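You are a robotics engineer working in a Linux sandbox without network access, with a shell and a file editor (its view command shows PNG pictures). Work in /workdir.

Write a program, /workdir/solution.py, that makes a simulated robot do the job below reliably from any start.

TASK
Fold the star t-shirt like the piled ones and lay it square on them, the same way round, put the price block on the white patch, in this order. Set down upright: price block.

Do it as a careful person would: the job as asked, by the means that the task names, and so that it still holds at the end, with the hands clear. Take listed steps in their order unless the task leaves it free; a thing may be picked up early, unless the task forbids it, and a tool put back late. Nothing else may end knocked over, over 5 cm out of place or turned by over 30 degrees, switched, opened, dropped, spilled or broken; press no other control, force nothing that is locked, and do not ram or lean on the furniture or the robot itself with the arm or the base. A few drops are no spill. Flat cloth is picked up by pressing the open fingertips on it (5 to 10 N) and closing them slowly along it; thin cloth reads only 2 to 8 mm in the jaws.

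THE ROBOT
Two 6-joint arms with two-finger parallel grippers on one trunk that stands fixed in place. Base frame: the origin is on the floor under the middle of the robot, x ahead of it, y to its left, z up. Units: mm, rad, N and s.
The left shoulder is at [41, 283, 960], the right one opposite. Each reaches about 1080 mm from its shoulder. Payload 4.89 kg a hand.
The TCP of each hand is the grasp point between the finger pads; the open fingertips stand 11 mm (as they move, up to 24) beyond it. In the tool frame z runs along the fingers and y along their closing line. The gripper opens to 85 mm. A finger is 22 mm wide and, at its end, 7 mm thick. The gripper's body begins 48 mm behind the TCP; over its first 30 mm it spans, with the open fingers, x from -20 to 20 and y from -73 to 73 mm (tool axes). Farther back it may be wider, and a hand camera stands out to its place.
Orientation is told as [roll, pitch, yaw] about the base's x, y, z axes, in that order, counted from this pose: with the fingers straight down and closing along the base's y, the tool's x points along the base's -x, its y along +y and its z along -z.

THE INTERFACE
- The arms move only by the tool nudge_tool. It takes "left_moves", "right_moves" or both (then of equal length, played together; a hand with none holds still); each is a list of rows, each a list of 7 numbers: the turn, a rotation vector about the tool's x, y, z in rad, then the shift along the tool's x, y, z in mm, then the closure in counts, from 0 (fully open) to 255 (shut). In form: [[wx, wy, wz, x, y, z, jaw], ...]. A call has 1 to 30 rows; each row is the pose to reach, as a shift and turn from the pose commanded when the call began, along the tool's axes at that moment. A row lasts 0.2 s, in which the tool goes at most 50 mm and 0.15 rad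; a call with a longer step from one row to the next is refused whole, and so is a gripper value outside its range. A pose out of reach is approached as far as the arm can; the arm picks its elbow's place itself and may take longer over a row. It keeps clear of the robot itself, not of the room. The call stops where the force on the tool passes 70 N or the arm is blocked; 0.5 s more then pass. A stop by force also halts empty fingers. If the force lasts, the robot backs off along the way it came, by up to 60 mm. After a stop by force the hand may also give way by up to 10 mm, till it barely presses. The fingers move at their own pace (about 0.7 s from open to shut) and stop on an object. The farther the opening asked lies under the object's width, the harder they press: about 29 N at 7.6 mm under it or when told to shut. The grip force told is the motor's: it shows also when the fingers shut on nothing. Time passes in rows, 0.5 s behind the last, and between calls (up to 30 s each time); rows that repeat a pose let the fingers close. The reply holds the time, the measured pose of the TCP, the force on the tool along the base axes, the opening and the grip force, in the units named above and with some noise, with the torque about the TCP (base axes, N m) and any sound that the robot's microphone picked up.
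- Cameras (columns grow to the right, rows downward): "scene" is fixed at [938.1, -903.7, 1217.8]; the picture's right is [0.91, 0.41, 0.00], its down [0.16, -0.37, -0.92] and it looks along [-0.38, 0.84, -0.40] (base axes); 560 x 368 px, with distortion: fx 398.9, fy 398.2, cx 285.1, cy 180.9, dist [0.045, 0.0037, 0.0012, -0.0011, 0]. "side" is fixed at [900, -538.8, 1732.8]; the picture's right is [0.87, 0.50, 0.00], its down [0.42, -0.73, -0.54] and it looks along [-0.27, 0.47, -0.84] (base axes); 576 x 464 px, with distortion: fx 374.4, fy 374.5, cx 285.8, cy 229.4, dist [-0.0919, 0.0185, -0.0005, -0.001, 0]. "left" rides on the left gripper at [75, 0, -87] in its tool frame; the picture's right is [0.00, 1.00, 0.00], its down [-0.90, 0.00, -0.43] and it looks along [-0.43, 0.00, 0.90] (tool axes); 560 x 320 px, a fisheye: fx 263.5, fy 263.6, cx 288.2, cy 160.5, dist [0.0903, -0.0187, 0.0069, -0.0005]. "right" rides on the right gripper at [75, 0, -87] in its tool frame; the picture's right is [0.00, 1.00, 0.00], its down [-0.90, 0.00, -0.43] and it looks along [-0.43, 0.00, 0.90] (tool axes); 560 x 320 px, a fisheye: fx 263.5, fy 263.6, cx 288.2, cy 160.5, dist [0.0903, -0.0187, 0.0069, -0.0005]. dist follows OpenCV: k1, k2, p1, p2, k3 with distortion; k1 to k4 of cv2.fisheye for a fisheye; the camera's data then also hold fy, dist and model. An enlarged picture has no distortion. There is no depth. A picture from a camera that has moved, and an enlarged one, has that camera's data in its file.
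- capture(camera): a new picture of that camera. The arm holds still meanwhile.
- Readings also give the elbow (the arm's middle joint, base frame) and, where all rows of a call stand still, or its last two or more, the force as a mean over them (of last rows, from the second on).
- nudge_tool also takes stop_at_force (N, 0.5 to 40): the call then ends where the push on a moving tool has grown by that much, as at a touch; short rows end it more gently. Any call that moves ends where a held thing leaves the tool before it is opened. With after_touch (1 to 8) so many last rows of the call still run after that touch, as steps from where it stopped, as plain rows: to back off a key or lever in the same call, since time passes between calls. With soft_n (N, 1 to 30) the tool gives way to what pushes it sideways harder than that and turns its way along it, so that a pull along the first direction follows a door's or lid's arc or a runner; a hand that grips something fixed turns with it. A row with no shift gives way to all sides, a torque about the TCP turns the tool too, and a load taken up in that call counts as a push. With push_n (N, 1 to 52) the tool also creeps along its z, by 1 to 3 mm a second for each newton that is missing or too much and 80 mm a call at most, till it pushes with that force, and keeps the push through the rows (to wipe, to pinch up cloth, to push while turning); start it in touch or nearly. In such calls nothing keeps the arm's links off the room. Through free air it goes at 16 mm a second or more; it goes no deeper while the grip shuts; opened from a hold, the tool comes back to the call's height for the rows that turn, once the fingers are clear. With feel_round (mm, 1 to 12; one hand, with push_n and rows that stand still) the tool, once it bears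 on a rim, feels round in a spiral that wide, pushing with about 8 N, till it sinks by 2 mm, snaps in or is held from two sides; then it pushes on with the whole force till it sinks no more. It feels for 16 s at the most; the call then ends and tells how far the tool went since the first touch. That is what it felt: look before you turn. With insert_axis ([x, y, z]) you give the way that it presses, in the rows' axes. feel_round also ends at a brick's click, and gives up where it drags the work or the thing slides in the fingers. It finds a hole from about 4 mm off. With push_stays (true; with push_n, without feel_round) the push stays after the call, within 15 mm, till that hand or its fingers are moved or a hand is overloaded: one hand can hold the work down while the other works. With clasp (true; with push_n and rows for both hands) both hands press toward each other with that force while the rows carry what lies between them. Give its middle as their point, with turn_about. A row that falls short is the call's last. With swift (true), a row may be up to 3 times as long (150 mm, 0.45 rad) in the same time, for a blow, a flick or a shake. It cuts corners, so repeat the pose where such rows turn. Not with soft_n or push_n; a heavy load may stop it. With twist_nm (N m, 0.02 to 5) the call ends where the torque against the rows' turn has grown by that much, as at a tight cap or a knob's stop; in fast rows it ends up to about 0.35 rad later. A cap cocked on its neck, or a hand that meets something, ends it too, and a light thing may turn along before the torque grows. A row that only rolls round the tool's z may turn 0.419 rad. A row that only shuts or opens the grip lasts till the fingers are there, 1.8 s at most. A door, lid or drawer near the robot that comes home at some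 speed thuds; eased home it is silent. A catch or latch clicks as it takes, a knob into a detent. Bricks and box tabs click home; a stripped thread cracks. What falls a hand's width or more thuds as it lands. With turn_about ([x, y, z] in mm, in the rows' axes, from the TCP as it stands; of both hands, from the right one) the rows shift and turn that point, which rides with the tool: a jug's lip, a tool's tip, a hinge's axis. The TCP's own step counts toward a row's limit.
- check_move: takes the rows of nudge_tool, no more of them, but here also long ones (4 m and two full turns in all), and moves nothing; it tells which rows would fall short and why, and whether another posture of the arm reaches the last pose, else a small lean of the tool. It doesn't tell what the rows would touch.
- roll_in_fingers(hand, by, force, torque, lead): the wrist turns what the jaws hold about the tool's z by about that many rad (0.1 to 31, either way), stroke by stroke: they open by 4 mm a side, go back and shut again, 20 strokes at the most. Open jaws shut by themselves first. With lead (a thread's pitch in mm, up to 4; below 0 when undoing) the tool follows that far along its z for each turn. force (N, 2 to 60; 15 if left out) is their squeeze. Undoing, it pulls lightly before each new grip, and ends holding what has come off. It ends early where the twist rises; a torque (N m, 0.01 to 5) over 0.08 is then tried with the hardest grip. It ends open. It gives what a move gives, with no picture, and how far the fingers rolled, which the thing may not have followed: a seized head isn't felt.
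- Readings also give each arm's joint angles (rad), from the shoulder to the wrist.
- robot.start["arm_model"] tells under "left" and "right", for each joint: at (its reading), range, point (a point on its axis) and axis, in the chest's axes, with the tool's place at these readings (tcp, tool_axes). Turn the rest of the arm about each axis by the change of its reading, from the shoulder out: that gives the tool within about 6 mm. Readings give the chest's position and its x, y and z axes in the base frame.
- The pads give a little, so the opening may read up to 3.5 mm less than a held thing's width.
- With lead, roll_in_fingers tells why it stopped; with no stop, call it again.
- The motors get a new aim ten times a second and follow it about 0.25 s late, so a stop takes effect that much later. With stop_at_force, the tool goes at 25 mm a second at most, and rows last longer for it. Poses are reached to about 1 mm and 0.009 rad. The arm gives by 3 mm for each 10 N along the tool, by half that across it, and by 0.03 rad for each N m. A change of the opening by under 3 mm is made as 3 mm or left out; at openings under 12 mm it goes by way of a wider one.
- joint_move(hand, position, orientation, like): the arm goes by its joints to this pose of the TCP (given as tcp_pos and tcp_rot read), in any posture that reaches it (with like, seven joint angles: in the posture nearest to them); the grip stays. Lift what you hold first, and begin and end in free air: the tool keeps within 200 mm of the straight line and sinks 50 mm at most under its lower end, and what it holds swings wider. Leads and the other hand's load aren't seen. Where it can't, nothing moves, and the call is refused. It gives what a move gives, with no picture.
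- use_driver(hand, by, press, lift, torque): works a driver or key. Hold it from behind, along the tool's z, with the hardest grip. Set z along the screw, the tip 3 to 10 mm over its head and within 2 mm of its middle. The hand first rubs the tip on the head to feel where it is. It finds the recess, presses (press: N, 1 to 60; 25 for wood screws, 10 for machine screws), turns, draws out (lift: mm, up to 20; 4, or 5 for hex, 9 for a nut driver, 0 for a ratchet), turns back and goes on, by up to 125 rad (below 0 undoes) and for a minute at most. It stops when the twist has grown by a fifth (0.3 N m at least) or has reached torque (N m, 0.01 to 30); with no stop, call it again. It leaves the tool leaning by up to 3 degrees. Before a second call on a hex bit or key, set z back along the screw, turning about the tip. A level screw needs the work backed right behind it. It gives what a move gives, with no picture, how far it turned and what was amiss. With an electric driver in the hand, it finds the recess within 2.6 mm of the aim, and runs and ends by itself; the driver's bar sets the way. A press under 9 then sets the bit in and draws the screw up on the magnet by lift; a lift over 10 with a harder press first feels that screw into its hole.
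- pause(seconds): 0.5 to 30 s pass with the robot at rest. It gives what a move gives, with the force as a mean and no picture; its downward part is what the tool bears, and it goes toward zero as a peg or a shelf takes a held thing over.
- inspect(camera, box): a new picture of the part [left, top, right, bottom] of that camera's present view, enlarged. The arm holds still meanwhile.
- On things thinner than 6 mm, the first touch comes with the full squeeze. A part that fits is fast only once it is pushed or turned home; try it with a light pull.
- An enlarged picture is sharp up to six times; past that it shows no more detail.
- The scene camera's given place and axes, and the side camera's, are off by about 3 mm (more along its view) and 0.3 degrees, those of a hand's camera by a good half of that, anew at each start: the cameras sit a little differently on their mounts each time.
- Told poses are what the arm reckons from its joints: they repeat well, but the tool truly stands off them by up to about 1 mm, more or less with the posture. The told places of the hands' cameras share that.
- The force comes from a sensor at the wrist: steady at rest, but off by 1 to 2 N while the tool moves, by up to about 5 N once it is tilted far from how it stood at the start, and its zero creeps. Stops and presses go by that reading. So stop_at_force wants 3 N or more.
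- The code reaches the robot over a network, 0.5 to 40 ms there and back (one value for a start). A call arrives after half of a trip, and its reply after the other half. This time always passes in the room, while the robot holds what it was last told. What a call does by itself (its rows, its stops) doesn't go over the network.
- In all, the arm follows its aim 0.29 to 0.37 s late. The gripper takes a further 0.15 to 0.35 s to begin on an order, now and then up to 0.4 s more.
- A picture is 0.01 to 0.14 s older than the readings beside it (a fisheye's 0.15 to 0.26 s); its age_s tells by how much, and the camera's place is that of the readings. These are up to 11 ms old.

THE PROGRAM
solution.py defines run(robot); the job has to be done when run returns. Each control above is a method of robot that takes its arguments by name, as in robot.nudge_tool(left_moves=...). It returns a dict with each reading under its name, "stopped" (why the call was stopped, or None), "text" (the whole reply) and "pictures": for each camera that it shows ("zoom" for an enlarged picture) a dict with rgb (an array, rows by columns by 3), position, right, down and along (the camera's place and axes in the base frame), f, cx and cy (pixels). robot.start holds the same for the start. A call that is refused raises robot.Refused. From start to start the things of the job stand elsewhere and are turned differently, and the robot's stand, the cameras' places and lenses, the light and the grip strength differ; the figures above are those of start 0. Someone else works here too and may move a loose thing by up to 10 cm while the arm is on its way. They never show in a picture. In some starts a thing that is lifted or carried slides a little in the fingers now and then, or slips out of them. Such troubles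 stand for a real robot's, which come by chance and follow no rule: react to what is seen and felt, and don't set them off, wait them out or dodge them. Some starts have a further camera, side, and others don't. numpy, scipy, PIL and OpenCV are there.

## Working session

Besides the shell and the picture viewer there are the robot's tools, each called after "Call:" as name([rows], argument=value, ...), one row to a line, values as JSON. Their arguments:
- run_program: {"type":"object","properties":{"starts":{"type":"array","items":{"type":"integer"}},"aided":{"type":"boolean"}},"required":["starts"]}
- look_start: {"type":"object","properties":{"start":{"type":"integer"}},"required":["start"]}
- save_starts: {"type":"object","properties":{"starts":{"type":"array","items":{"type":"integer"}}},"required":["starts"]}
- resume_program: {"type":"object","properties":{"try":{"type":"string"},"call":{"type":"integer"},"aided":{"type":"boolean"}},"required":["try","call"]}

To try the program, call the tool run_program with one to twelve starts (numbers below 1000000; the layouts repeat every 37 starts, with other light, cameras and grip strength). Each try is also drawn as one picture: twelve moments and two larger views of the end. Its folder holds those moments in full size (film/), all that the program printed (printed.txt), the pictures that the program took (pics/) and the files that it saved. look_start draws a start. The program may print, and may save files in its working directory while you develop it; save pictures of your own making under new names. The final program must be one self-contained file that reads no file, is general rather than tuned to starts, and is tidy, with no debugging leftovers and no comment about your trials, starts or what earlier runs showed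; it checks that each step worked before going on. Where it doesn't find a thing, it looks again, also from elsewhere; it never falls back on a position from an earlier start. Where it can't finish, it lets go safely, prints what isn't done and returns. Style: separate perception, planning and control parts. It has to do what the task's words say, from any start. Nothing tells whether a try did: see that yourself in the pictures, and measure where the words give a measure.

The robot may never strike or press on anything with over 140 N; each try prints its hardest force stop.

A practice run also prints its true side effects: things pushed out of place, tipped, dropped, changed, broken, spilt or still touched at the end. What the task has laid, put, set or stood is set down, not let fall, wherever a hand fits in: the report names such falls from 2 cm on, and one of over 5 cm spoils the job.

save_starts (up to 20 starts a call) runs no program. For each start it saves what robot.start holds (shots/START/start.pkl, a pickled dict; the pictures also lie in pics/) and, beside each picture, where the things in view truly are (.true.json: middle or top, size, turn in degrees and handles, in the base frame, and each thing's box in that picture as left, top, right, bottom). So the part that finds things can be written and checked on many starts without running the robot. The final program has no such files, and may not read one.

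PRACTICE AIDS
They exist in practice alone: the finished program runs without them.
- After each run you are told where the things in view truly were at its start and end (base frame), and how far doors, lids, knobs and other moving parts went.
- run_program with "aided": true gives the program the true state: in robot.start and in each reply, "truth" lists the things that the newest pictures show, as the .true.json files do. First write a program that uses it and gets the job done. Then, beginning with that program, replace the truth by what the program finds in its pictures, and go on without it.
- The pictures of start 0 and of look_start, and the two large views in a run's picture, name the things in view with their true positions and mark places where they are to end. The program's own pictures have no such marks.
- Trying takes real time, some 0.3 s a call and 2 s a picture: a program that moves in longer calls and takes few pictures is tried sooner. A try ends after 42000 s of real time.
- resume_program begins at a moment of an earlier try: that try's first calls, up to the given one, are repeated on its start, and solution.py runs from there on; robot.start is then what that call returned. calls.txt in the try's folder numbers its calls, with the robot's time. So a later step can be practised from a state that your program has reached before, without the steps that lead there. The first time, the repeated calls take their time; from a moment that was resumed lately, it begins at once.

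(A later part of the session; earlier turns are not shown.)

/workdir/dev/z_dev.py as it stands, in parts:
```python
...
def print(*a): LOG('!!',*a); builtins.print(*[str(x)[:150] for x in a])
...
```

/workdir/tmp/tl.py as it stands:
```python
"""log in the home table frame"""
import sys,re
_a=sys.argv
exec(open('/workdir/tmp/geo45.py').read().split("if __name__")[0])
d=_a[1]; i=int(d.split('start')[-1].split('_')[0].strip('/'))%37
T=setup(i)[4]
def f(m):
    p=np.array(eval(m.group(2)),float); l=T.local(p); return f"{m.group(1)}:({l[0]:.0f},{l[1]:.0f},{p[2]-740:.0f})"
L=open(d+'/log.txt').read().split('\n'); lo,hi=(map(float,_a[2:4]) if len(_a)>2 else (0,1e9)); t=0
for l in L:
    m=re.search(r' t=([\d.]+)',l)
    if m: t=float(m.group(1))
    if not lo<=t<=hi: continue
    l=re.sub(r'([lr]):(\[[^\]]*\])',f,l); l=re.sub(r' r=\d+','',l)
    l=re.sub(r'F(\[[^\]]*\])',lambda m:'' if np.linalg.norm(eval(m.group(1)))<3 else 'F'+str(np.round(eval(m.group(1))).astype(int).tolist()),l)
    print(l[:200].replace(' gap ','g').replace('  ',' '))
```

```bash
cd /workdir; python3 tmp/tl.py runs/052_start3843 | cut -c1-220 | tail -60; python3 -c "
s=eval(open('tmp/starts.txt').read()); print(len(s))"
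```

```text
  t=43.7 n=6 l:(177,642,242) g85.3 r:(73,-105,320) g85.3 
seek the price block ([798, 170, 741], 44.2)
  t=48.8 n=20 l:(142,-206,119) g57.2 r:(-144,-185,240) g85.3 
  t=49.9 n=2 l:(142,-206,61) g57.2 
  t=51.8 n=1 l:(142,-206,28) g57.2 
  t=53.5 n=5 l:(145,-206,28) g25.9 
  t=56.7 n=13 l:(57,-78,60) g25.9 
  t=58.7 n=6 l:(57,-78,35) g25.9 stopped in row 6 (left hand): the force on the tool changed by as much as was asked; the c 
  t=61.8 n=9 l:(56,-77,164) g56.2 
  t=66.0 n=18 l:(177,642,239) g85.3 r:(73,-105,321) g85.3 
seek the price block ([646, 198, 741], 44.2)
== slide_board
  t=70.0 n=14 l:(202,146,56) g76.0 r:(-144,-185,240) g85.3 
  t=72.5 n=1 l:(202,146,16) g76.3 stopped in row 1 (left hand): the force on the tool changed by as much as was asked; the c 
  t=81.0 n=6 l:(107,-20,17) g76.3 
  t=81.9 n=1 l:(114,-8,19) g76.0 
  t=84.1 n=8 l:(114,-1,143) g76.0 
  t=88.0 n=16 l:(180,641,239) g85.3 r:(61,-148,208) g85.3 
seek the white patch ([728, 101, 749], 67.5)
== draw_board
  t=90.0 n=6 l:(182,491,239) g85.3 r:(74,-195,40) g65.5 
  t=91.2 n=1 r:(74,-195,27) F[0, 0, 4]g65.9 
  t=94.9 n=10 r:(13,-221,25) F[1, 4, 17]g70.6 
  t=96.4 n=9 r:(6,-222,56) g65.9 stopped in row 6 (right hand): the held thing left the tool; the commanded pose is now the 
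!! Not done: folding the shirt, as a move ended early: stopped in row 6 (right hand): the held thing left the tool; the commanded pose is now the measured one.
!! Not done: placing the price block, which comes after the shirt.
== put_down
== slide_board
  t=98.6 n=8 l:(182,491,239) g85.3 r:(66,-310,295) g85.0 
seek the price block ([1040, 177, 741], 47.9)
  t=103.7 n=19 l:(232,-289,54) g76.0 r:(-140,-334,242) g85.0 
  t=106.2 n=1 l:(232,-289,15) g76.0 stopped in row 1 (left hand): the force on the tool changed by as much as was asked; the c 
  t=113.4 n=5 l:(201,-134,16) g76.0 
  t=114.3 n=1 l:(203,-148,19) g76.0 
  t=116.5 n=8 l:(203,-150,143) g76.0 
  t=120.4 n=16 l:(180,492,241) g85.3 r:(39,-66,252) g85.0 
seek the white patch ([682, 143, 749], -9.9)
  t=122.6 n=7 l:(180,492,241) g85.3 r:(77,-247,321) g85.0 
seek the price block ([1088, 131, 741], 48.7)
  check left hand would fall short: row 18, 19, 20 (row 18: the arm would meet the other arm; short by 9.0 mm and 0.0 rad; no clear posture reaches the last pose from h
  t=125.0 n=6 r:(-140,-334,242) g85.0 
  t=129.4 n=20 l:(1,-338,150) g78.1 d out of reach, approached as far as the arm can: row 18 (row 18: the arm would meet the other arm; short by 9.0 mm and 0.0 rad)
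right_tcp_pos: [686.7, -121.0, 981.8]
right_tcp_rot: [0.0, -0.002, 0.808]
right_wrist_force: [0.2, -0.2, 0.2]
right_momen
!! Not done: putting the board back, as a move ended early: a pose is out of reach.
== return_tub
  t=135.2 n=26 l:(228,668,561) g85.3 r:(-140,-334,242) g85.0 
seek the tub ([113, 941, 741], 46.1)
  t=138.4 n=10 l:(205,689,112) g34.6 
  t=140.6 n=1 l:(205,689,72) g34.6 
  t=142.1 n=4 l:(208,689,71) g3.2 
  t=144.1 n=7 l:(148,525,73) g3.2 
  t=146.9 n=9 l:(146,527,206) g29.9 
  t=149.8 n=11 l:(228,668,562) g85.3 r:(-140,-334,242) g85.0 
seek the tub ([237, 816, 741], 19.5)
== withdraw
  t=152.6 n=8 l:(179,492,242) g85.3 r:(-140,-334,242) g85.0 

60
```

```bash
cd /workdir; python3 tmp/tl.py runs/052_start3880 | cut -c1-200 | grep -v "^right_\|^left_" | sed -n 25,200p
```

```text
seek the tub ([112, 939, 741], 45.9)
== place_block
  t=41.6 n=9 l:(176,641,242) g85.3 r:(44,-1,208) g85.3 
seek the white patch ([592, 257, 749], 44.5)
  t=43.6 n=6 l:(176,641,242) g85.3 r:(76,-105,322) g85.3 
seek the price block ([798, 175, 741], 43.2)
  t=48.7 n=20 l:(146,-204,115) g56.4 r:(-144,-185,242) g85.3 
  t=49.8 n=2 l:(147,-203,58) g56.4 
  t=51.7 n=1 l:(147,-203,25) g56.4 
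  t=53.3 n=5 l:(148,-204,28) g26.0 
  t=56.5 n=13 l:(59,-78,60) g26.0 
  t=58.6 n=6 l:(59,-78,36) g26.0 stopped in row 6 (left hand): the force on the tool changed by as much as was asked; the c 
  t=61.6 n=9 l:(59,-78,165) g55.9 
  t=65.9 n=18 l:(173,642,240) g84.8 r:(74,-103,321) g85.3 
seek the price block ([650, 199, 741], 44.2)
== slide_board
  t=70.0 n=14 l:(202,149,57) g76.7 r:(-144,-184,242) g85.3 
  t=72.6 n=1 l:(203,148,16) g76.7 stopped in row 1 (left hand): the force on the tool changed by as much as was asked; the c 
  t=81.2 n=6 l:(107,-18,17) g77.2 
  t=82.0 n=1 l:(114,-6,19) g76.7 
  t=84.2 n=8 l:(114,0,144) g76.7 
  t=88.0 n=16 l:(178,641,239) g82.7 r:(63,-147,209) g85.3 
seek the white patch ([730, 105, 749], 67.9)
== draw_board
  t=90.1 n=6 l:(180,492,240) g82.7 r:(78,-192,41) g66.0 
  t=91.3 n=1 r:(78,-192,27) g66.0 
  t=94.3 n=9 r:(20,-218,27) F[6, 11, 18]g64.5 
  t=96.8 n=9 r:(13,-221,142) g66.3 
  t=98.4 n=5 l:(181,491,240) g82.7 r:(16,-206,242) g85.3 
seek the white patch ([707, 41, 749], 68.7)
== pick_up
  t=101.2 n=10 l:(238,823,319) g82.7 r:(-142,-337,233) g85.3 
  t=104.3 n=12 l:(208,828,55) g8.8 
== take_corners
  t=111.2 n=27 l:(144,-77,630) g6.0 r:(-143,-336,234) g85.3 
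  t=115.5 n=18 r:(-6,-201,280) g85.3 
  t=117.9 n=9 r:(-16,-19,281) F[2, -2, -2]g85.3 
  t=119.9 n=6 r:(-33,-102,379) F[3, -1, -2]g85.3 
TIP 3 [-12.4, -14.6, -8.1] 260 [184.9, 78.9, 75.9, 245.9]
  t=122.2 n=7 r:(126,-50,370) F[3, -2, -3]g80.3 
  t=124.4 n=2 r:(126,-50,370) F[3, -2, -3]g2.3 
  t=126.7 n=7 l:(138,180,435) g5.7 r:(137,-46,423) g2.3 
  t=129.5 n=3 l:(138,178,436) g85.3 
  t=131.3 n=5 l:(95,268,434) g85.3 r:(138,-102,616) F[3, -2, -3]g2.3  out of reach, approached as far as the arm can: row 5 (row 5: the arm would meet the robot's body; short by 7.0 mm and 0
  t=135.7 n=19 l:(160,89,277) g85.3 
  t=138.1 n=9 l:(2,1,277) g85.3 
  t=140.3 n=7 l:(62,62,101) g85.3 
TIP 1 [-3.6, 2.6, 0.9] 478 [308.2, 477.2, 455.2, -11.8]
  t=142.6 n=7 l:(136,-60,144) g54.3 
  t=145.2 n=2 l:(136,-60,144) g2.3 
== lay_askew
  t=149.8 n=18 l:(95,513,380) g2.3 r:(-21,110,380) g2.3 
  t=153.9 n=13 l:(383,448,51) g2.3 r:(244,10,45) g2.3 
  t=156.9 n=9 r:(224,8,168) g44.7 
== lay_flat
tilts {'right': 0.28}
  t=159.6 n=10 r:(30,209,369) g84.8 
  truth [[193, 484], [377, 592], [78, 575], [271, 151], [92, 318]] 0.65 top 66.0
seek the shirt 
fit 0.88 ([498, 386, 741], -110.5)
fit 0.68 ([291, 617, 741], 194.1)
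flat star 1.2
  t=161.7 n=7 r:(83,313,97) g30.4 
  t=162.9 n=3 r:(83,313,28) g30.4 
  t=171.0 n=9 r:(85,313,28) F[2, 0, 7]g2.9 
  t=172.6 n=5 r:(83,313,47) g2.1 
pinch True {'right': 0.3}
  t=177.8 n=17 l:(424,267,425) g2.3 r:(249,-67,407) F[3, 0, -3]g2.1 
  t=181.3 n=14 l:(124,404,48) g2.3 r:(-31,71,43) g2.1 
  t=184.3 n=9 l:(124,404,178) g45.2 r:(-31,71,174) g45.5 
== double_up
  t=187.5 n=13 l:(219,139,592) g85.3 r:(-140,-334,240) g85.3 
  truth [[335, 464], [112, 560], [39, 224], [319, 134], [70, 130]] 0.82 top 27.0
seek the star [([631, 229, 741], -64.2), '']
flat hem -446.22 [array([-221., 143.]), array([-221.    , -110.81663702])]
  t=191.0 n=13 l:(277,117,95) g32.0 r:(35,199,90) g32.0 
  t=192.2 n=3 l:(277,115,26) g32.0 r:(36,198,26) F[-1, -2, 10]g32.0 
  t=200.4 n=9 l:(277,115,27) F[1, 1, 7]g4.4 r:(36,198,27) F[1, 0, 8]g3.1 
  t=202.0 n=5 l:(277,115,48) g3.9 r:(35,199,48) g3.1 
pinch True {'left': 0.0, 'right': 0.0}
tilts {'left': 0.0, 'right': 0.2}
  t=205.5 n=14 l:(338,13,276) g3.9 r:(76,8,276) g3.1 
  t=208.8 n=13 l:(334,295,43) g3.9 r:(68,287,40) g3.1 
  t=211.7 n=9 l:(334,293,177) g22.1 r:(64,284,174) g22.4 
== slide_board
  t=215.6 n=16 l:(182,491,241) g84.8 r:(66,-339,292) g85.3 
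seek the price block ([783, 12, 741], 68.4)
  t=220.6 n=19 l:(175,-312,53) g75.9 r:(-142,-334,240) g85.3 
  t=223.0 n=1 l:(176,-311,15) g75.9 stopped in row 1 (left hand): the force on the tool changed by as much as was asked; the c 
  t=227.0 n=4 l:(105,-284,16) g75.7 
  t=227.8 n=1 l:(118,-288,19) g75.9 
  t=230.0 n=8 l:(119,-291,144) g75.9 
  t=234.5 n=19 l:(180,491,245) g84.8 r:(1,-210,270) g85.3 
seek the white patch ([639, 59, 749], 56.9)
== lay_on_pile
  t=236.3 n=5 l:(180,490,245) g84.8 r:(27,-149,378) g85.3 
  truth [[316, 255], [74, 295], [79, 339], [362, 347], [175, 256]] 0.44 top 36.0
seek the pile [([729, 197, 790], 59.9), [215.0, 178.0], ([788, 301, 790], 59.9)]
  t=239.2 n=11 l:(233,190,490) g84.8 r:(-142,-334,240) g85.3 
  truth [[316, 255], [74, 295], [79, 339], [362, 347], [175, 256]] 0.44 top 36.0
seek the star [([616, 404, 741], -46.8), '']
half waist [-223.6, -34.1] top -4.85 end -34.14 b -144.63 201.94
  t=242.3 n=12 l:(101,359,194) g33.5 
  t=245.9 n=15 l:(100,300,102) g33.5 r:(91,133,94) g42.4 
  t=247.2 n=3 l:(100,300,32) g34.1 r:(92,134,27) F[0, 0, 4]g42.4 
  t=255.2 n=9 l:(99,299,30) F[-1, 0, 7]g4.4 r:(92,134,28) F[0, 1, 7]g6.8 
  t=256.8 n=5 l:(99,299,52) g3.9 r:(92,134,49) g6.5 
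pinch True {'left': 0.3, 'right': -0.1}
tilts {'left': 0.3, 'right': 0.58}
  t=259.8 n=11 l:(151,300,405) g3.9 r:(134,126,401) g6.5 
  check left hand would fall short: row 14, 15, 16, 17, 18, 19 (row 14: the arm would meet the other arm; short by 15.0 mm and 0.052 rad; no clear posture reaches the l
  check left hand would fall short: row 15, 16, 17, 18, 25, 26, 27, 28, 29, 30 (row 15: the arm would meet the other arm; short by 19.0 mm and 0.052 rad; another postur
  check left hand would fall short: row 16, 17, 18, 19, 28, 29, 30 (row 16: the arm would meet the other arm; short by 59.0 mm and 0.192 rad; another posture of the arm
tilts {'left': 0.55, 'right': 0.6}
  t=267.7 n=19 l:(48,-127,431) g3.9 r:(196,-151,426) g4.4 
  t=269.9 n=8 l:(43,-219,435) F[-25, -2, 3]g3.9 r:(188,-200,424) F[26, 2, -5]g4.4 
  t=273.2 n=13 l:(-13,21,223) g3.9 r:(146,-13,219) g4.4 
  t=276.1 n=11 l:(44,-221,89) F[-15, -1, 0]g3.6 r:(191,-192,92) F[15, 3, 2]g4.4 
  t=277.5 n=14 l:(47,-221,227) F[-9, 3, 3]g3.6 r:(192,-195,237) F[10, -2, -5]g4.4 and out of reach, approached as far as the arm can: row 4 (row 4: the arm would meet the other arm; short by
!! The shirt is taken up anew: a move ended early: a pose is out of reach.
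  t=281.8 n=9 r:(175,-199,357) F[-2, -4, -7]g60.3 
== take_corners
  t=283.4 n=18 l:(27,-225,249) F[0, 1, -4]g3.6 r:(76,-243,344) F[3, 1, -1]g71.5 stopped in row 6 (left hand): the force on the tool passed its limit at 111 N (the reading 
!! The shirt is taken up anew: a move ended early: stopped in row 6 (left hand): the force on the tool passed its limit at 111 N (the readings are from after the stop) (hand on the other arm); the com
== take_corners
  t=284.6 n=14 l:(6,-226,255) F[-5, 0, -1]g3.6 r:(42,-260,348) F[5, 1, -2]g78.8 stopped in row 4 (left hand): the force on the tool passed its limit at 102 N (the reading 
!! The shirt is taken up anew: a move ended early: stopped in row 4 (left hand): the force on the tool passed its limit at 102 N (the readings are from after the stop) (hand on the other arm); the com
!! Not done: folding the shirt, as it did not come out right.
!! Not done: placing the price block, which comes after the shirt.
== put_down
  t=286.1 n=13 l:(-11,-230,289) F[-5, 1, -2]g3.6 r:(-45,-297,317) g84.0 stopped in row 5 (left hand): the force on the tool passed its limit at 99 N (the readings 
!! Not done: laying the shirt down, as a move ended early: stopped in row 5 (left hand): the force on the tool passed its limit at 99 N (the readings are from after the stop) (hand on the other arm); 
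== draw_board
  t=290.3 n=18 l:(173,491,230) g85.3 r:(-101,-192,33) g65.5 
  t=291.5 n=1 r:(-101,-193,18) g65.5 
  t=295.5 n=2 r:(-22,-168,20) g65.5 
  t=297.9 n=9 r:(-26,-168,146) g65.5 
  t=299.5 n=5 l:(173,491,229) g85.3 r:(35,-172,211) g85.3 
seek the white patch ([671, 123, 749], 59.7)
  t=301.4 n=5 l:(173,491,230) g85.3 r:(-37,-166,36) g66.3 
  t=302.6 n=1 r:(-37,-166,20) g66.3 
  t=305.4 n=2 r:(15,-153,21) F[-2, -4, 2]g66.8 
  t=307.8 n=9 r:(11,-154,147) g66.3 
  t=309.4 n=5 l:(173,491,229) g85.3 r:(47,-151,232) g85.3 
seek the white patch ([690, 157, 749], 59.7)
== slide_board
  t=311.3 n=5 l:(173,491,229) g85.3 r:(78,-245,321) g85.3 
seek the price block ([677, 114, 741], 47.7)
  t=316.3 n=18 l:(225,-249,47) g75.1 r:(-140,-336,240) g85.3 
  t=318.5 n=1 l:(225,-250,18) g75.1 stopped in row 1 (left hand): the force on the tool changed by as much as was asked; the c 
  t=324.2 n=4 l:(201,-134,19) g75.1 
  t=325.0 n=1 l:(206,-148,22) g75.1 
  t=327.3 n=8 l:(206,-153,146) g75.1 
  t=331.1 n=16 l:(182,492,243) g84.5 r:(57,-45,233) g85.3 
seek the white patch ([592, 254, 749], 46.2)
== return_tub
  t=334.0 n=10 l:(236,665,564) g84.5 r:(-142,-336,240) g85.3 
seek the tub ([112, 939, 741], 45.9)
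  t=337.1 n=10 l:(208,689,115) g33.5 
  t=339.3 n=1 l:(208,689,75) g33.5 
  t=341.6 n=4 l:(205,688,72) g2.9 
  t=343.6 n=7 l:(147,525,72) g2.9 
  t=346.4 n=9 l:(144,525,204) g29.9 
  t=350.1 n=11 l:(233,664,561) g85.3 r:(-141,-335,240) g85.3 
seek the tub ([240, 815, 741], 19.3)
== withdraw
  t=352.9 n=8 l:(179,491,241) g85.3 r:(-141,-335,240) g85.3 
```

View /workdir/runs/052_start3880/film.png

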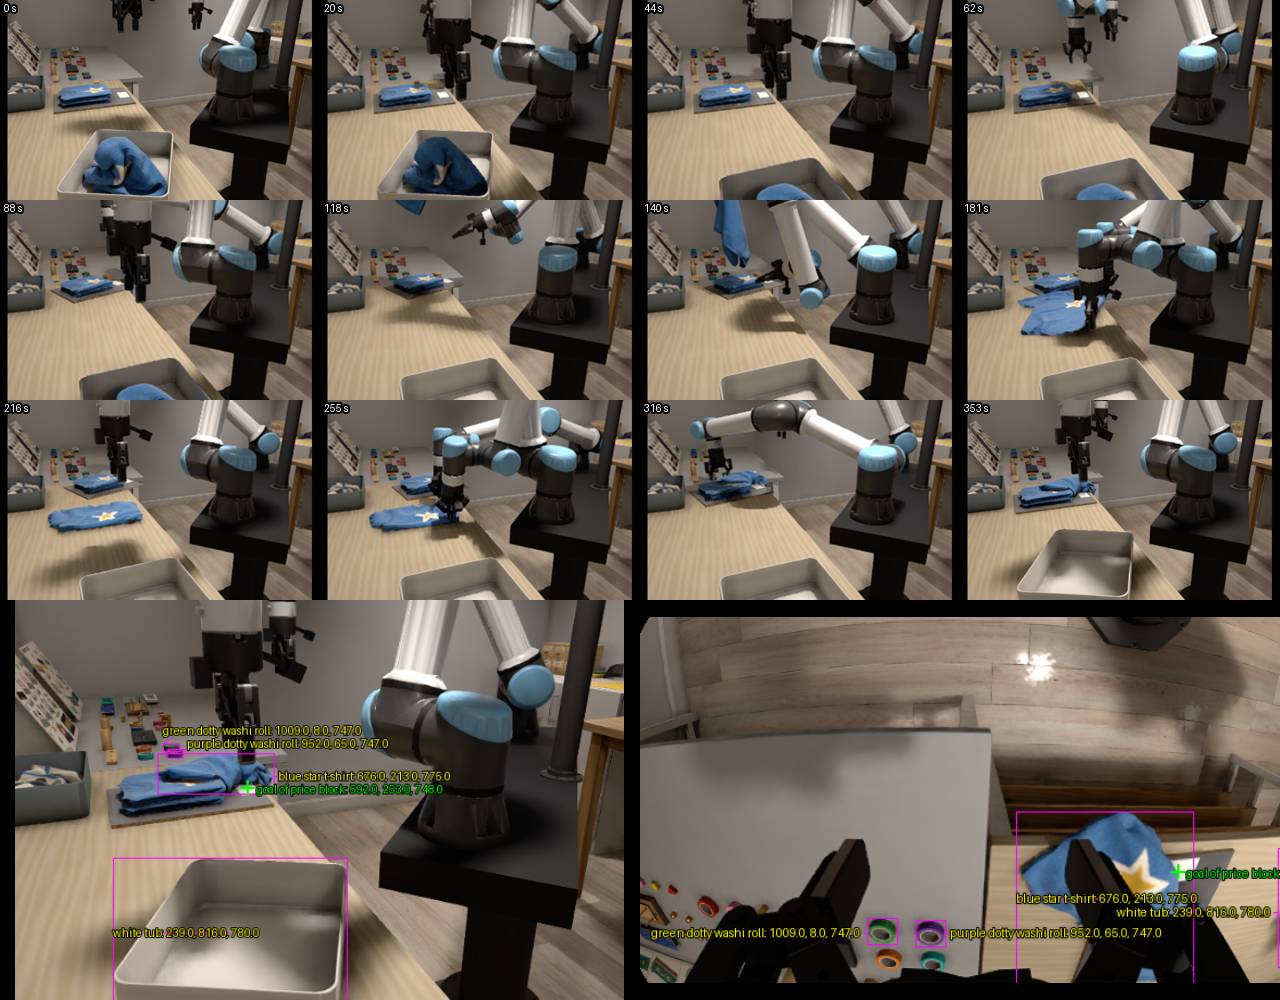

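```bash
cd /workdir; for d in runs/050_* runs/051_* runs/052_*; do echo $d $(stat -c '%w' $d | cut -c1-19) $(ls -t --time-style=+%H:%M -l $d | sed -n 2p | awk '{print $6}') $(tail -1 $d/calls.txt | cut -c1-50); done; nproc; diff dev/old11/f5_job.py dev/f5_job.py | head -150
```

```text
runs/050_start3628 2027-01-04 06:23:07 06:30 139 227.4 s inspect
runs/051_start277078 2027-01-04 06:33:04 07:09 193 312.4 s nudge_tool
runs/051_start277454 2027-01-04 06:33:03 07:07 169 280.3 s nudge_tool
runs/051_start326840 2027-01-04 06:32:48 07:10 177 285.8 s nudge_tool
runs/051_start368224 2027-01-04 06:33:04 07:07 167 273.6 s nudge_tool
runs/051_start455948 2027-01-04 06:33:04 08:10 501 875.2 s nudge_tool
runs/051_start695608 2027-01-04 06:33:01 06:33 32 28.9 s nudge_tool
runs/051_start702291 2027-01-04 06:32:48 07:08 168 279.5 s nudge_tool
runs/051_start797794 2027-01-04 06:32:47 07:06 167 271.9 s nudge_tool
runs/051_start80137 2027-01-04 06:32:48 06:33 32 31.2 s nudge_tool
runs/051_start877252 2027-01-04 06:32:49 07:29 262 453.9 s nudge_tool
runs/051_start909081 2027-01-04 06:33:04 07:10 182 295.0 s nudge_tool
runs/051_start991632 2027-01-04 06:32:48 06:33 32 30.0 s nudge_tool
runs/052_start3843 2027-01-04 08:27:16 08:31 115 152.6 s nudge_tool
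runs/052_start3856 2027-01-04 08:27:16 08:31 120 171.0 s nudge_tool
runs/052_start3880 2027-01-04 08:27:16 09:00 232 352.9 s nudge_tool
runs/052_start3893 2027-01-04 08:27:16 08:31 112 145.4 s nudge_tool
2
71a72,78
>     def follow_board(self, shift):
>         """Finds the board again after it has moved by about that much."""
>         site = self.site
>         before, site.patch = site.board(), Frame(site.patch.origin + shift, site.patch.angle)
>         self.locate_patch()
>         site.pile = Frame(site.pile.origin + site.board().origin - before.origin, site.patch.angle)
> 
83c90
<     def locate_shirt(self, v_range, about):
---
>     def locate_shirt(self, where, v_range, about):
89c96
<         return self.seek("the star", find, "left", self.site.table, (0, 400), v_range, 6)
---
>         return self.seek("the star", find, "left", where, (0, 400), v_range, 6)
139,140c146
<             before = site.board()
<             hand, (p, rot, gap), (q, end_rot, _) = board_push(self.arms, before, goal)
---
>             hand, (p, rot, gap), (q, end_rot, _) = board_push(self.arms, site.board(), goal)
149,151c155,174
<             site.patch = Frame(site.patch.origin + (rig.aim[hand][0] - p) @ site.table.v * site.table.v, site.patch.angle)
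<             self.locate_patch()
<             site.pile = Frame(site.pile.origin + site.board().origin - before.origin, site.patch.angle)
---
>             self.follow_board((rig.aim[hand][0] - p) @ site.table.v * site.table.v)
>         raise Trouble("the board does not go where it should")
> 
>     def draw_board(self, goal):
>         """Draws the board part way out over the table's edge, or pushes it in again, till it stands as deep as a frame."""
>         rig, site = self.rig, self.site
>         for _ in range(5):
>             way = np.clip(site.board_in_to(goal), -70, 70)
>             if abs(way) < 15:
>                 return
>             (p, rot, gap), (q, _, _) = board_draw(self.arms["right"], site.board(), way)
>             rig.make_way({"right": [(p + 90 * UP, rot, gap), (p + 15 * UP,)], "left": [parking(self.arms, site.table, "left")]})
>             rig.move({"right": [(p,)]}, stop_at_force=4)
>             if way < 0:
>                 rig.move({"right": [(p,), (p,), (q,)]}, 50, push_n=12)
>             else:
>                 rig.move({"right": [(q,)]}, stop_at_force=20)
>             moved = (rig.aim["right"][0] - p) @ site.table.u
>             rig.let_go(["right"], gap)
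>             self.follow_board(moved / 2 * site.table.u)
155c178,181
<         self.slide_board(self.site.board_home)
---
>         site = self.site
>         if site.board_in_to(site.board_home) > 30:
>             self.draw_board(site.board_home.at(-8, 0))
>         self.slide_board(site.board_home)
160c186
<         room = needed_room(self.arms["right"], site)
---
>         room, out, site.slant = needed_room(self.arms["right"], site)
164c190
<             site.board_aside = site.board_home.under(site.board_home.origin - room * site.table.v)
---
>             site.board_aside = site.board_home.under(site.board_home.origin - room * site.table.v - out * site.table.u)
166a193,194
>         if out:
>             self.draw_board(site.board_aside)
250c278
<         place = hanging_place(self.arms, table)
---
>         place = passing_place(self.arms, table)
260c288,289
<             self.hold_up(taker, (p - 220 * heading(self.arms[holder].outward(place.origin)) + 40 * SIDE[holder] * table.v,))
---
>             back = min(220, self.arms[holder].radius(p) - 390) * heading(self.arms[holder].outward(place.origin))
>             self.hold_up(taker, (p - back + 40 * SIDE[holder] * table.v,))
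266c295
<         spread, lay = askew_lay(self.arms, table, hanging_place(self.arms, table), min(450, length + 20))
---
>         spread, lay = askew_lay(self.arms, table, hanging_place(self.arms, table), min(450, length + 20), self.site.slant > 0)
293c322
<         rig, table = self.rig, self.site.table
---
>         rig, table, slant = self.rig, self.site.table, self.site.slant
296c325
<             shoulder = Pinch(shirt.point(-66 - inset, -145, 2), wrap(shirt.angle + np.pi), 30 + inset, apart=1)
---
>             shoulder = Pinch(shirt.point(-66 - inset, -145, 2), wrap(shirt.angle + np.pi + slant), 30 + inset, apart=1)
304c333
<         lift, lay = flat_lay(self.arms, table, grips, chest_up=star > 0.01, covered=star < 0.7)
---
>         lift, lay = flat_lay(self.arms, table, slant, grips, chest_up=star > 0.01, covered=star < 0.7)
311c340
<         rig, table = self.rig, self.site.table
---
>         rig, lane = self.rig, spreading_lane(self.site.table, self.site.slant)
313,314c342,343
<             self.regrip, self.tip_hand = belly_grip(table.at(165, 165, -np.pi / 2)), None
<             shirt, rim = self.locate_shirt((130, 610), table.angle - np.pi / 2)
---
>             self.regrip, self.tip_hand = belly_grip(lane.at(165, -230, -np.pi / 2)), None
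>             shirt, rim = self.locate_shirt(lane, (-265, 215), lane.angle - np.pi / 2)
316c345
<             pinches = waist_pinches(table, shirt, rim)
---
>             pinches = waist_pinches(self.site.table, shirt, rim, 1.3 * self.site.slant)
333c362
<             shirt, rim = self.locate_shirt(site.table.local(fold.origin)[1] + np.array([-280, 80]), fold.angle)
---
>             shirt, rim = self.locate_shirt(site.table, site.table.local(fold.origin)[1] + np.array([-280, 80]), fold.angle)
339c368
<             pinches = side_pinches(shirt, waist, shoulder, stroke_tilt(self.arms["left"], site.pile))
---
>             pinches = side_pinches(shirt, waist, site.slant > 0, shoulder, stroke_tilt(self.arms["left"], site.pile))
379c408
<             place = hanging_place(self.arms, table).point(0, 180 if hand == "left" else 100, 40)
---
>             place = passing_place(self.arms, table).point(0, 180 if hand == "left" else 100, 40)
411,412c440,441
<     def block_stayed(self, block):
<         """Whether the right hand, from just above, sees the block between its fingers still."""
---
>     def block_stayed(self, hand, block):
>         """Whether the hand, from just above, sees the block between its fingers still."""
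414c443
<         again = find_block(TopView(self.rig.enlarge("right", around), block, (-60, 60), (-60, 60), BLOCK_HEIGHT))
---
>         again = find_block(TopView(self.rig.enlarge(hand, around), block, (-60, 60), (-60, 60), BLOCK_HEIGHT))
419,433c448,464
<         rig, arm = self.rig, self.arms["right"]
<         p, rot = block_grip(arm, block, spot.angle + np.pi / 2)
<         q, end_rot = block_grip(arm, spot, spot.angle + np.pi / 2)
<         rig.move({"right": [(p + 90 * UP, rot, 56)]}, rest=2)
<         if not (seen_twice or self.block_stayed(block)):
<             raise Trouble("it is no longer where it was seen")
<         rig.move({"right": [(p + 32 * UP,)]})
<         if rig.move({"right": [(p,)]}, stop_at_force=5):
<             raise Trouble("the fingers met something")
<         rig.carry({"right": [(p, rot, 0)]}, rest=4)
<         if abs(rig.gap("right") - BLOCK_SIZE[0]) > 6:
<             raise Trouble("the fingers do not hold it across its width")
<         over = q + 24 * UP
<         rig.carry({"right": [(at_height(p, over[2]),), (over + spot.local(p)[1] * spot.v, end_rot), (over,)]}, 120, rest=1)
<         rig.move({"right": [(q - 3 * UP,)]}, 25, stop_at_force=4)
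---
>         rig = self.rig
>         hand, (p, rot), (q, end_rot) = block_grips(self.arms, block, spot)
>         try:
>             rig.make_way({hand: [(p + 90 * UP, rot, 56)], OTHER[hand]: [parking(self.arms, self.site.table, OTHER[hand])]}, rest=2)
>             if not (seen_twice or self.block_stayed(hand, block)):
>                 raise Trouble("it is no longer where it was seen")
>             rig.move({hand: [(p + 32 * UP,)]})
>             if rig.move({hand: [(p,)]}, stop_at_force=5):
```

```bash
cd /workdir; cat dev/f1_geom.py | sed -n 1,165p; cat dev/fake2.py; cat tmp/cl.py
```

```text
"""Folds the star t-shirt onto the pile, then sets the price block on the white patch.

The tub is slid aside to make room. The shirt is passed from hand to hand by its lowest tips till
the hands hold two opposite corners, laid down askew, taken by a shoulder and the hem corner below
it, and spread chest up. It is doubled at the waist, pinched on the line of one side fold, and laid
on the pile in to-and-fro strokes that turn both sides under, and its folds are pressed flat.
Where an arm's reach needs it, the board with the pile is pushed along the table meanwhile.
The board and the tub go back to their places before the block is set on the patch.

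Lengths are in mm and angles in rad. A bearing is an angle about the vertical, from the base's x.
"""
import cv2
import numpy as np
from scipy import ndimage, optimize
from scipy.spatial.transform import Rotation

HANDS = ("left", "right")
OTHER = {"left": "right", "right": "left"}
SIDE = {"left": 1, "right": -1}
UP = np.array([0.0, 0.0, 1.0])
FINGERS_DOWN = np.diag([-1.0, 1.0, -1.0])
JAW_WIDTH, PAD_HALF_WIDTH = 85.0, 11.0
CAMERA_IN_TOOL, CAMERA_SLANT = np.array([75.0, 0.0, -87.0]), 0.445

# Sizes of the things, along u and v of their frames, and their heights.
BOARD_SIZE, PATCH_SIZE, BLOCK_SIZE, TUB_SIZE = np.array([[335, 240], [45, 80], [26, 52], [217, 267]])
BOARD_HEIGHT, BLOCK_HEIGHT, TUB_HEIGHT = 8.0, 30.0, 80.0
PATCH_TO_BOARD, PATCH_TO_PILE = 137.0, 170.0

# The shirt's frame lies midway between the collar's tips, with u towards the collar.
# Half of its outline runs from the middle of the neck round to the middle of the hem.
HALF_OUTLINE = [(-13, 0), (-10, 28), (0, 54), (-15, 73), (-25, 100), (-51, 155), (-68, 185), (-113, 253),
                (-198, 201), (-187, 163), (-440, 159), (-440, 0)]
NECK, CUFF, HEM = 1, 8, 11
SHIRT_LENGTH, SHIRT_HALF_WIDTH, STAR_DEPTH, STAR_RADIUS, STAR_AREA = 440.0, 160.0, 161.0, 57.0, 4000.0


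class Trouble(Exception):
    """A step did not work out."""


MISHAPS = Trouble, ValueError, IndexError  # the latter two come from measuring something that is not there


# --------------------------------------------------------------------------
# Geometry
# --------------------------------------------------------------------------

def unit(v):
    return np.asarray(v, float) / (np.linalg.norm(v) + 1e-12)


def dist(a, b):
    return float(np.linalg.norm(np.subtract(a, b)))


def turn(vector):
    """Rotation matrix of a rotation vector."""
    return cv2.Rodrigues(np.asarray(vector, float))[0]


def rotvec(matrix):
    return Rotation.from_matrix(matrix).as_rotvec()


def wrap(angle, period=2 * np.pi):
    return (angle + period / 2) % period - period / 2


def bearing(v):
    return float(np.arctan2(v[1], v[0]))


def heading(angle):
    return np.array([np.cos(angle), np.sin(angle), 0.0])


def at_height(p, z):
    return np.array([p[0], p[1], z], float)


def tool_frame(direction, tilt=0.0):
    """Fingers leaning by tilt towards the bearing direction, with the jaws closing level across it."""
    return turn(UP * direction) @ turn([0, -tilt, 0]) @ FINGERS_DOWN


def tip_reach(gap):
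    """How far the fingertips stand beyond the TCP at an opening."""
    return 11.0 + 13.0 * (1 - (gap / JAW_WIDTH) ** 1.7)


class Frame:
    """A level frame: u runs along its bearing, v to the left of that, z up."""

    def __init__(self, origin, angle):
        self.origin, self.angle = np.array(origin, float), float(angle)
        self.u, self.v = heading(angle), heading(angle + np.pi / 2)

    def point(self, u, v, z=0.0):
        return self.origin + u * self.u + v * self.v + z * UP

    def local(self, p):
        d = np.asarray(p, float) - self.origin
        return np.stack([d @ self.u, d @ self.v], -1)

    def at(self, u, v, angle=0.0):
        """The frame with its origin at (u, v) of this one, turned by angle."""
        return Frame(self.point(u, v), self.angle + angle)

    def under(self, p, angle=0.0):
        return self.at(*self.local(p), angle)

    def beyond(self, p, size):
        """How far points lie outside a rectangle of that size about the origin; below zero inside it."""
        return (np.abs(self.local(p)) - size / 2).max(-1)


class Kinematics:
    """One arm's joints, to tell beforehand whether a pose can be reached."""

    JOINTS = [0, 1, 3, 4, 5, 6]

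    def __init__(self, model, chest):
        self.rest = np.array(model["at"])[self.JOINTS]
        self.limits = np.array(model["range"])[self.JOINTS] + [0.08, -0.08]
        self.limits[2, 0] = 0.25  # the elbow stays a little bent
        self.points = np.array(model["point"])[self.JOINTS] + chest
        self.axes = np.array([unit(a) for a in model["axis"]])[self.JOINTS]
        self.tcp = np.array(model["tcp"]) + chest
        self.tool = Rotation.from_matrix(np.array(model["tool_axes"]).T).as_matrix()
        self.base = self.points[0]

    def forward(self, q):
        rot, shift, points, axes = np.eye(3), np.zeros(3), [], []
        for point, axis, angle in zip(self.points, self.axes, q - self.rest):
            points.append(rot @ point + shift)
            axes.append(rot @ axis)
            step = turn(axis * angle)
            shift = rot @ (point - step @ point) + shift
            rot = rot @ step
        return rot @ self.tcp + shift, rot @ self.tool, np.array(points), np.array(axes)

    def solve(self, p, rot):
        """Joint angles for a pose, or None."""
        q = self.rest.copy()
        for _ in range(40):
            now, now_rot, points, axes = self.forward(q)
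            error = np.r_[(p - now) / 300, cv2.Rodrigues(rot @ now_rot.T)[0].ravel()]
            if np.abs(error).max() < 2e-3:
                return q
            jac = np.vstack([np.cross(axes, now - points).T / 300, axes.T])
            step = jac.T @ np.linalg.solve(jac @ jac.T + 1e-3 * np.eye(6), error)
            q = np.clip(q + step * min(1, 0.5 / np.abs(step).max()), *self.limits.T)
        return None

    def reaches(self, p, rot):
        """Whether a pose can be reached with a little to spare."""
        return self.solve(p + 6 * heading(self.outward(p)), rot) is not None

    def outward(self, p):
        """Bearing from the arm's base to a point."""
        return bearing(p - self.base)

    def radius(self, p):
        return np.linalg.norm((p - self.base)[..., :2], axis=-1)
"""kinematic stub for the final structure"""
import sys,os,json,glob,numpy as np
_a=sys.argv; sys.argv=sys.argv[:1]
src=open('/workdir/dev/fake.py').read(); exec(src[:src.index('def hook(s)')].replace("exec(open('/workdir/dev/p1_geom.py').read())","exec(open('/workdir/dev/f1_geom.py').read())"))
def truth(i):
    th={}
    for f in glob.glob(f'/workdir/shots/{i%37}/pics/*.true.json'):
        for t in json.load(open(f))['things']: th[t['name']]=t
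    return th
class Robot(Fake):
    def check_move(s,left_moves=None,right_moves=None):
        f=lambda m:m and [x for a,b in zip([[0]*7]+m[:-1],m) for x in((np.array(a)+b)/2,b)]
        return Fake.check_move(s,f(left_moves),f(right_moves))
    def nudge_tool(s,left_moves=None,right_moves=None,**o):
        k={'push_n':1} if 'push_n' in o else {}
        stop=None
        if o.get('stop_at_force')==4 and s.ns['_STAGE'][0] in('slide_board','survey'):
            h='right' if right_moves else 'left'; m=right_moves or left_moves; p,R=s.pose[h]; g=85*(1-m[0][6]/255); dz=p[2]+R[2,2]*s.ns['tip_reach'](g)-11*abs(R[2,0])-740
            s.pose[h]=(p-[0,0,dz],R); m[:]=[[0]*6+m[0][6:]]; stop='touch'
        r=Fake.nudge_tool(s,left_moves,right_moves,**k); s.st['right_wrist_force']=r['right_wrist_force']=[0,0,5 if k else 0]
        if s.ns['_STAGE'][0]=='place_block' and r['right_finger_gap']<5: s.st['right_finger_gap']=r['right_finger_gap']=26
        if s.ns['_STAGE'][0]=='place_block' and r['left_finger_gap']<5: s.st['left_finger_gap']=r['left_finger_gap']=26
        if s.ns['_STAGE'][0]=='take_corners' and r['left_finger_gap']<5: s.st['left_finger_gap']=r['left_finger_gap']=2.5
        r['text']=''; r['stopped']=stop; return r
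for i in map(int,_a[1:]):
    d=f'/workdir/tmp/fake/{os.environ.get("STAR","x")}_start{i}'; os.makedirs(d,exist_ok=True); os.chdir(d)
    ns={}; exec(compile(open('/workdir/solution.py').read(),'solution.py','exec'),ns)
    ns['SAVE']=lambda *a,**k:None; ns['print']=ns['LOG']
    F=ns['Frame']; th=truth(i); pa=th['white patch']; B=F(pa['top'],np.radians(pa['yaw']+90)); A=np.pi/4 if abs(B.angle)>0.5 else 0
    T=F([*pa['top'][:2],740],A).at(-60,0); J=ns['_J']
    tub=th.get('white tub') or dict(centre=th['blue star t-shirt']['centre'],yaw=np.degrees(A)-90+(i*17%50-25)); home=F([*tub['centre'][:2],740],A+wrap(np.radians(tub['yaw']+90)-A,np.pi))
    cnt={}
    def n(k): cnt[k]=cnt.get(k,0)+1; return cnt[k]
    ns['find_board']=lambda pics:(F(B.origin-[0,0,4],B.angle),35)
    ns['Rig'].feel_height0=ns['Rig'].feel_height; ns['Rig'].feel_height=lambda r,h,p:(r.feel_height0(h,p),740.)[1]
    ns['find_edge']=lambda v:T.at(0,300) if n('e')==1 else T.at(200,865,-np.pi/2)
    P=F(B.point(169,-5,40),B.angle); SH=[0]; UU=[0]; ns['find_pile']=lambda v:(P.at(UU[0],SH[0]),np.array([220,184]),P.at(117+UU[0],SH[0]))
    _bp=ns['board_push']
    def bp(a,b,g): d=b.local(g.origin)[1]; SH[0]+=d; r=_bp(a,b,g); ns['LOG']('tilts push',round(d),round(float(np.arccos(-r[1][1][2,2])),2),r[0][0],r[1][2]); return r
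    ns['board_push']=bp; _bd=ns['board_draw']
    def bd(a,b,w): UU[0]+=w; r=_bd(a,b,w); ns['LOG']('tilts draw',round(w),round(float(np.arccos(-r[0][1][2,2])),2)); return r
    ns['board_draw']=bd
    ns['find_tub']=lambda v:[home,J[0].site.tub_aside(ns['needed_shift'](J[0].arms['left'],J[0].site)) if J[0].site.tub_home else 0][n('t') in(2,3)]
    ns['find_patch']=lambda v:B.at(UU[0],SH[0])
    b=th['price block']; blk=F([*b['centre'][:2],740],A+wrap(np.radians(b['yaw']+90)-A,np.pi))
    BL=[blk]; ns['find_block']=lambda v:BL[0] if BL[0] is blk else B.at(UU[0],SH[0]+BL[0]); _mb=ns['Job'].move_block
    def mb(j,b,spot,tw): _mb(j,b,spot,tw); BL[0]=B.local(spot.origin)[1]-SH[0]
    ns['Job'].move_block=mb
    ns['misfit']=lambda v,s:5.0 if n('m')>int(os.environ.get('REDO',0)) else 40.
    ns['lowest_tip']=lambda pics,top,fl,sl:top-[0,0,270 if (n('h')-1)//2%2==0 else 440]+[10,10,0]
    def star(v,about): return v.frame.under(ns['spreading_lane'](J[0].site.table,J[0].site.slant).point(150,-230),about-v.frame.angle) if ns['_STAGE'][0] in('double_up','lay_flat') else G[0].at(224,0)
    G=[None]; _h=ns['half_lay']
    _d=ns['Job'].double_up
    def du(j,sh): f=_d(j,sh); G[0]=T.under(f.origin,f.angle-T.angle).at(0,-8); ns['LOG']('tilts fold',T.local(f.origin).round(),round(f.angle-T.angle+np.pi/2,2)); return f
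    ns['Job'].double_up=du; ns['find_star']=star
    class Sil:
        def __init__(s,v,within=True): s.view=v; s.area=25000 if n('s')==1 else 0
        def middle(s): return J[0].site.tub.origin
        def fit(s,shape,about):
            l,r=J[0].rig.tip('left'),ENDS[0]; phi=bearing(l-r)-np.pi/2-T.angle
            return T.under((l+r)/2,phi).at(-180,-135,np.radians(-139)),(1.0 if n('f')%2 else 0.5)
        def rim_in(s,f):
            lo=-435 if ns['_STAGE'][0]=='double_up' else -224; t=np.linspace(0,1,120)
            return np.vstack([np.c_[lo*t,t*0+158],np.c_[lo*t,t*0-140],np.c_[t*0+lo,-140+298*t],np.c_[t*0-5,-140+298*t]])
    ns['star_share']=lambda s:float(os.environ.get('STAR',1)); ns['Silhouette']=Sil; ENDS=[None]; _l=ns['Rig'].let_go
    def lg(r,hs,gap): ENDS[0]=r.tip('right'); return _l(r,hs,gap)
    ns['Rig'].let_go=lg
    import time; t0=time.time(); r=Robot(i,ns); ns.pop('EXPERIMENT',0); ns['PASSES']=1+int(os.environ.get('REDO',0)); ns['run'](r)
    log=open('log.txt').read().split('\n')
    print(i,'t',r.st['t'],'cpu',round(time.time()-t0),'bad',len(r.bad),r.bad[:int(os.environ.get('NB',3))],[l[6:] for l in log if l.startswith('tilts')],[l for l in log if 'Not done' in l or 'anew' in l or l.startswith('The')][:2],'\n'.join(log[-6:]) if any('Traceback' in l for l in log) else '',flush=True)
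exec(open('/workdir/tmp/geo45.py').read().split("if __name__")[0]); exec(open('/workdir/dev/clear.py').read())
RAD=np.array([16,21,19,3,57,49,25,44,88.]); NM='fing body flange cam w23 w2 w12 fore upper'.split()
def clr(arms,pose):
    S=[]
    for h in HANDS:
        q=arms[h].solve(*pose[h][:2])
        if q is None: return (-999,h)
        S.append(arm_spheres(*arms[h].forward(q)))
    r=RAD[S[0][1]]; D=(np.linalg.norm(S[0][0][:,None]-S[1][0][None],axis=2)-r[:,None]-r[None]); i,j=np.unravel_index(D.argmin(),D.shape)
    return round(D.min()),NM[S[0][1][i]],NM[S[1][1][j]]
def show(arms,T,ways):
    for k in range(len(ways['left'])):
        print('  ',[(*T.local(ways[h][k][0]).round().astype(int).tolist(),round(ways[h][k][0][2]-740),round(float(np.arccos(-ways[h][k][1][2,2])),2)) for h in HANDS],clr(arms,{h:ways[h][k] for h in HANDS}))
if __name__=='__main__':
  for i in (8,32):
    s,arms,th,B,T=setup(i); T2=T.at(0,-150)
    for u,v,a in ((270,375,-0.35),(290,375,-0.45),(320,360,-0.6),(350,340,-0.8)):
        fr=T2.at(u,v,a); print(i,u,v,a,'shoulder',T.local(fr.point(-235,30)).round(),round(arms['right'].radius(fr.point(-235,30))))
        for al,z,le,w in ((-150,390,0.6,400),(-335,355,0.4,420),(-325,290,0.3,450),(-200,180,0.25,450),(-85,70,0.2,450),(0,25,0.2,450)):
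            try: show(arms,T,way_through(arms,[(abreast(fr,al,z,w),le)]))
            except Trouble as e: print('  ',e)
```

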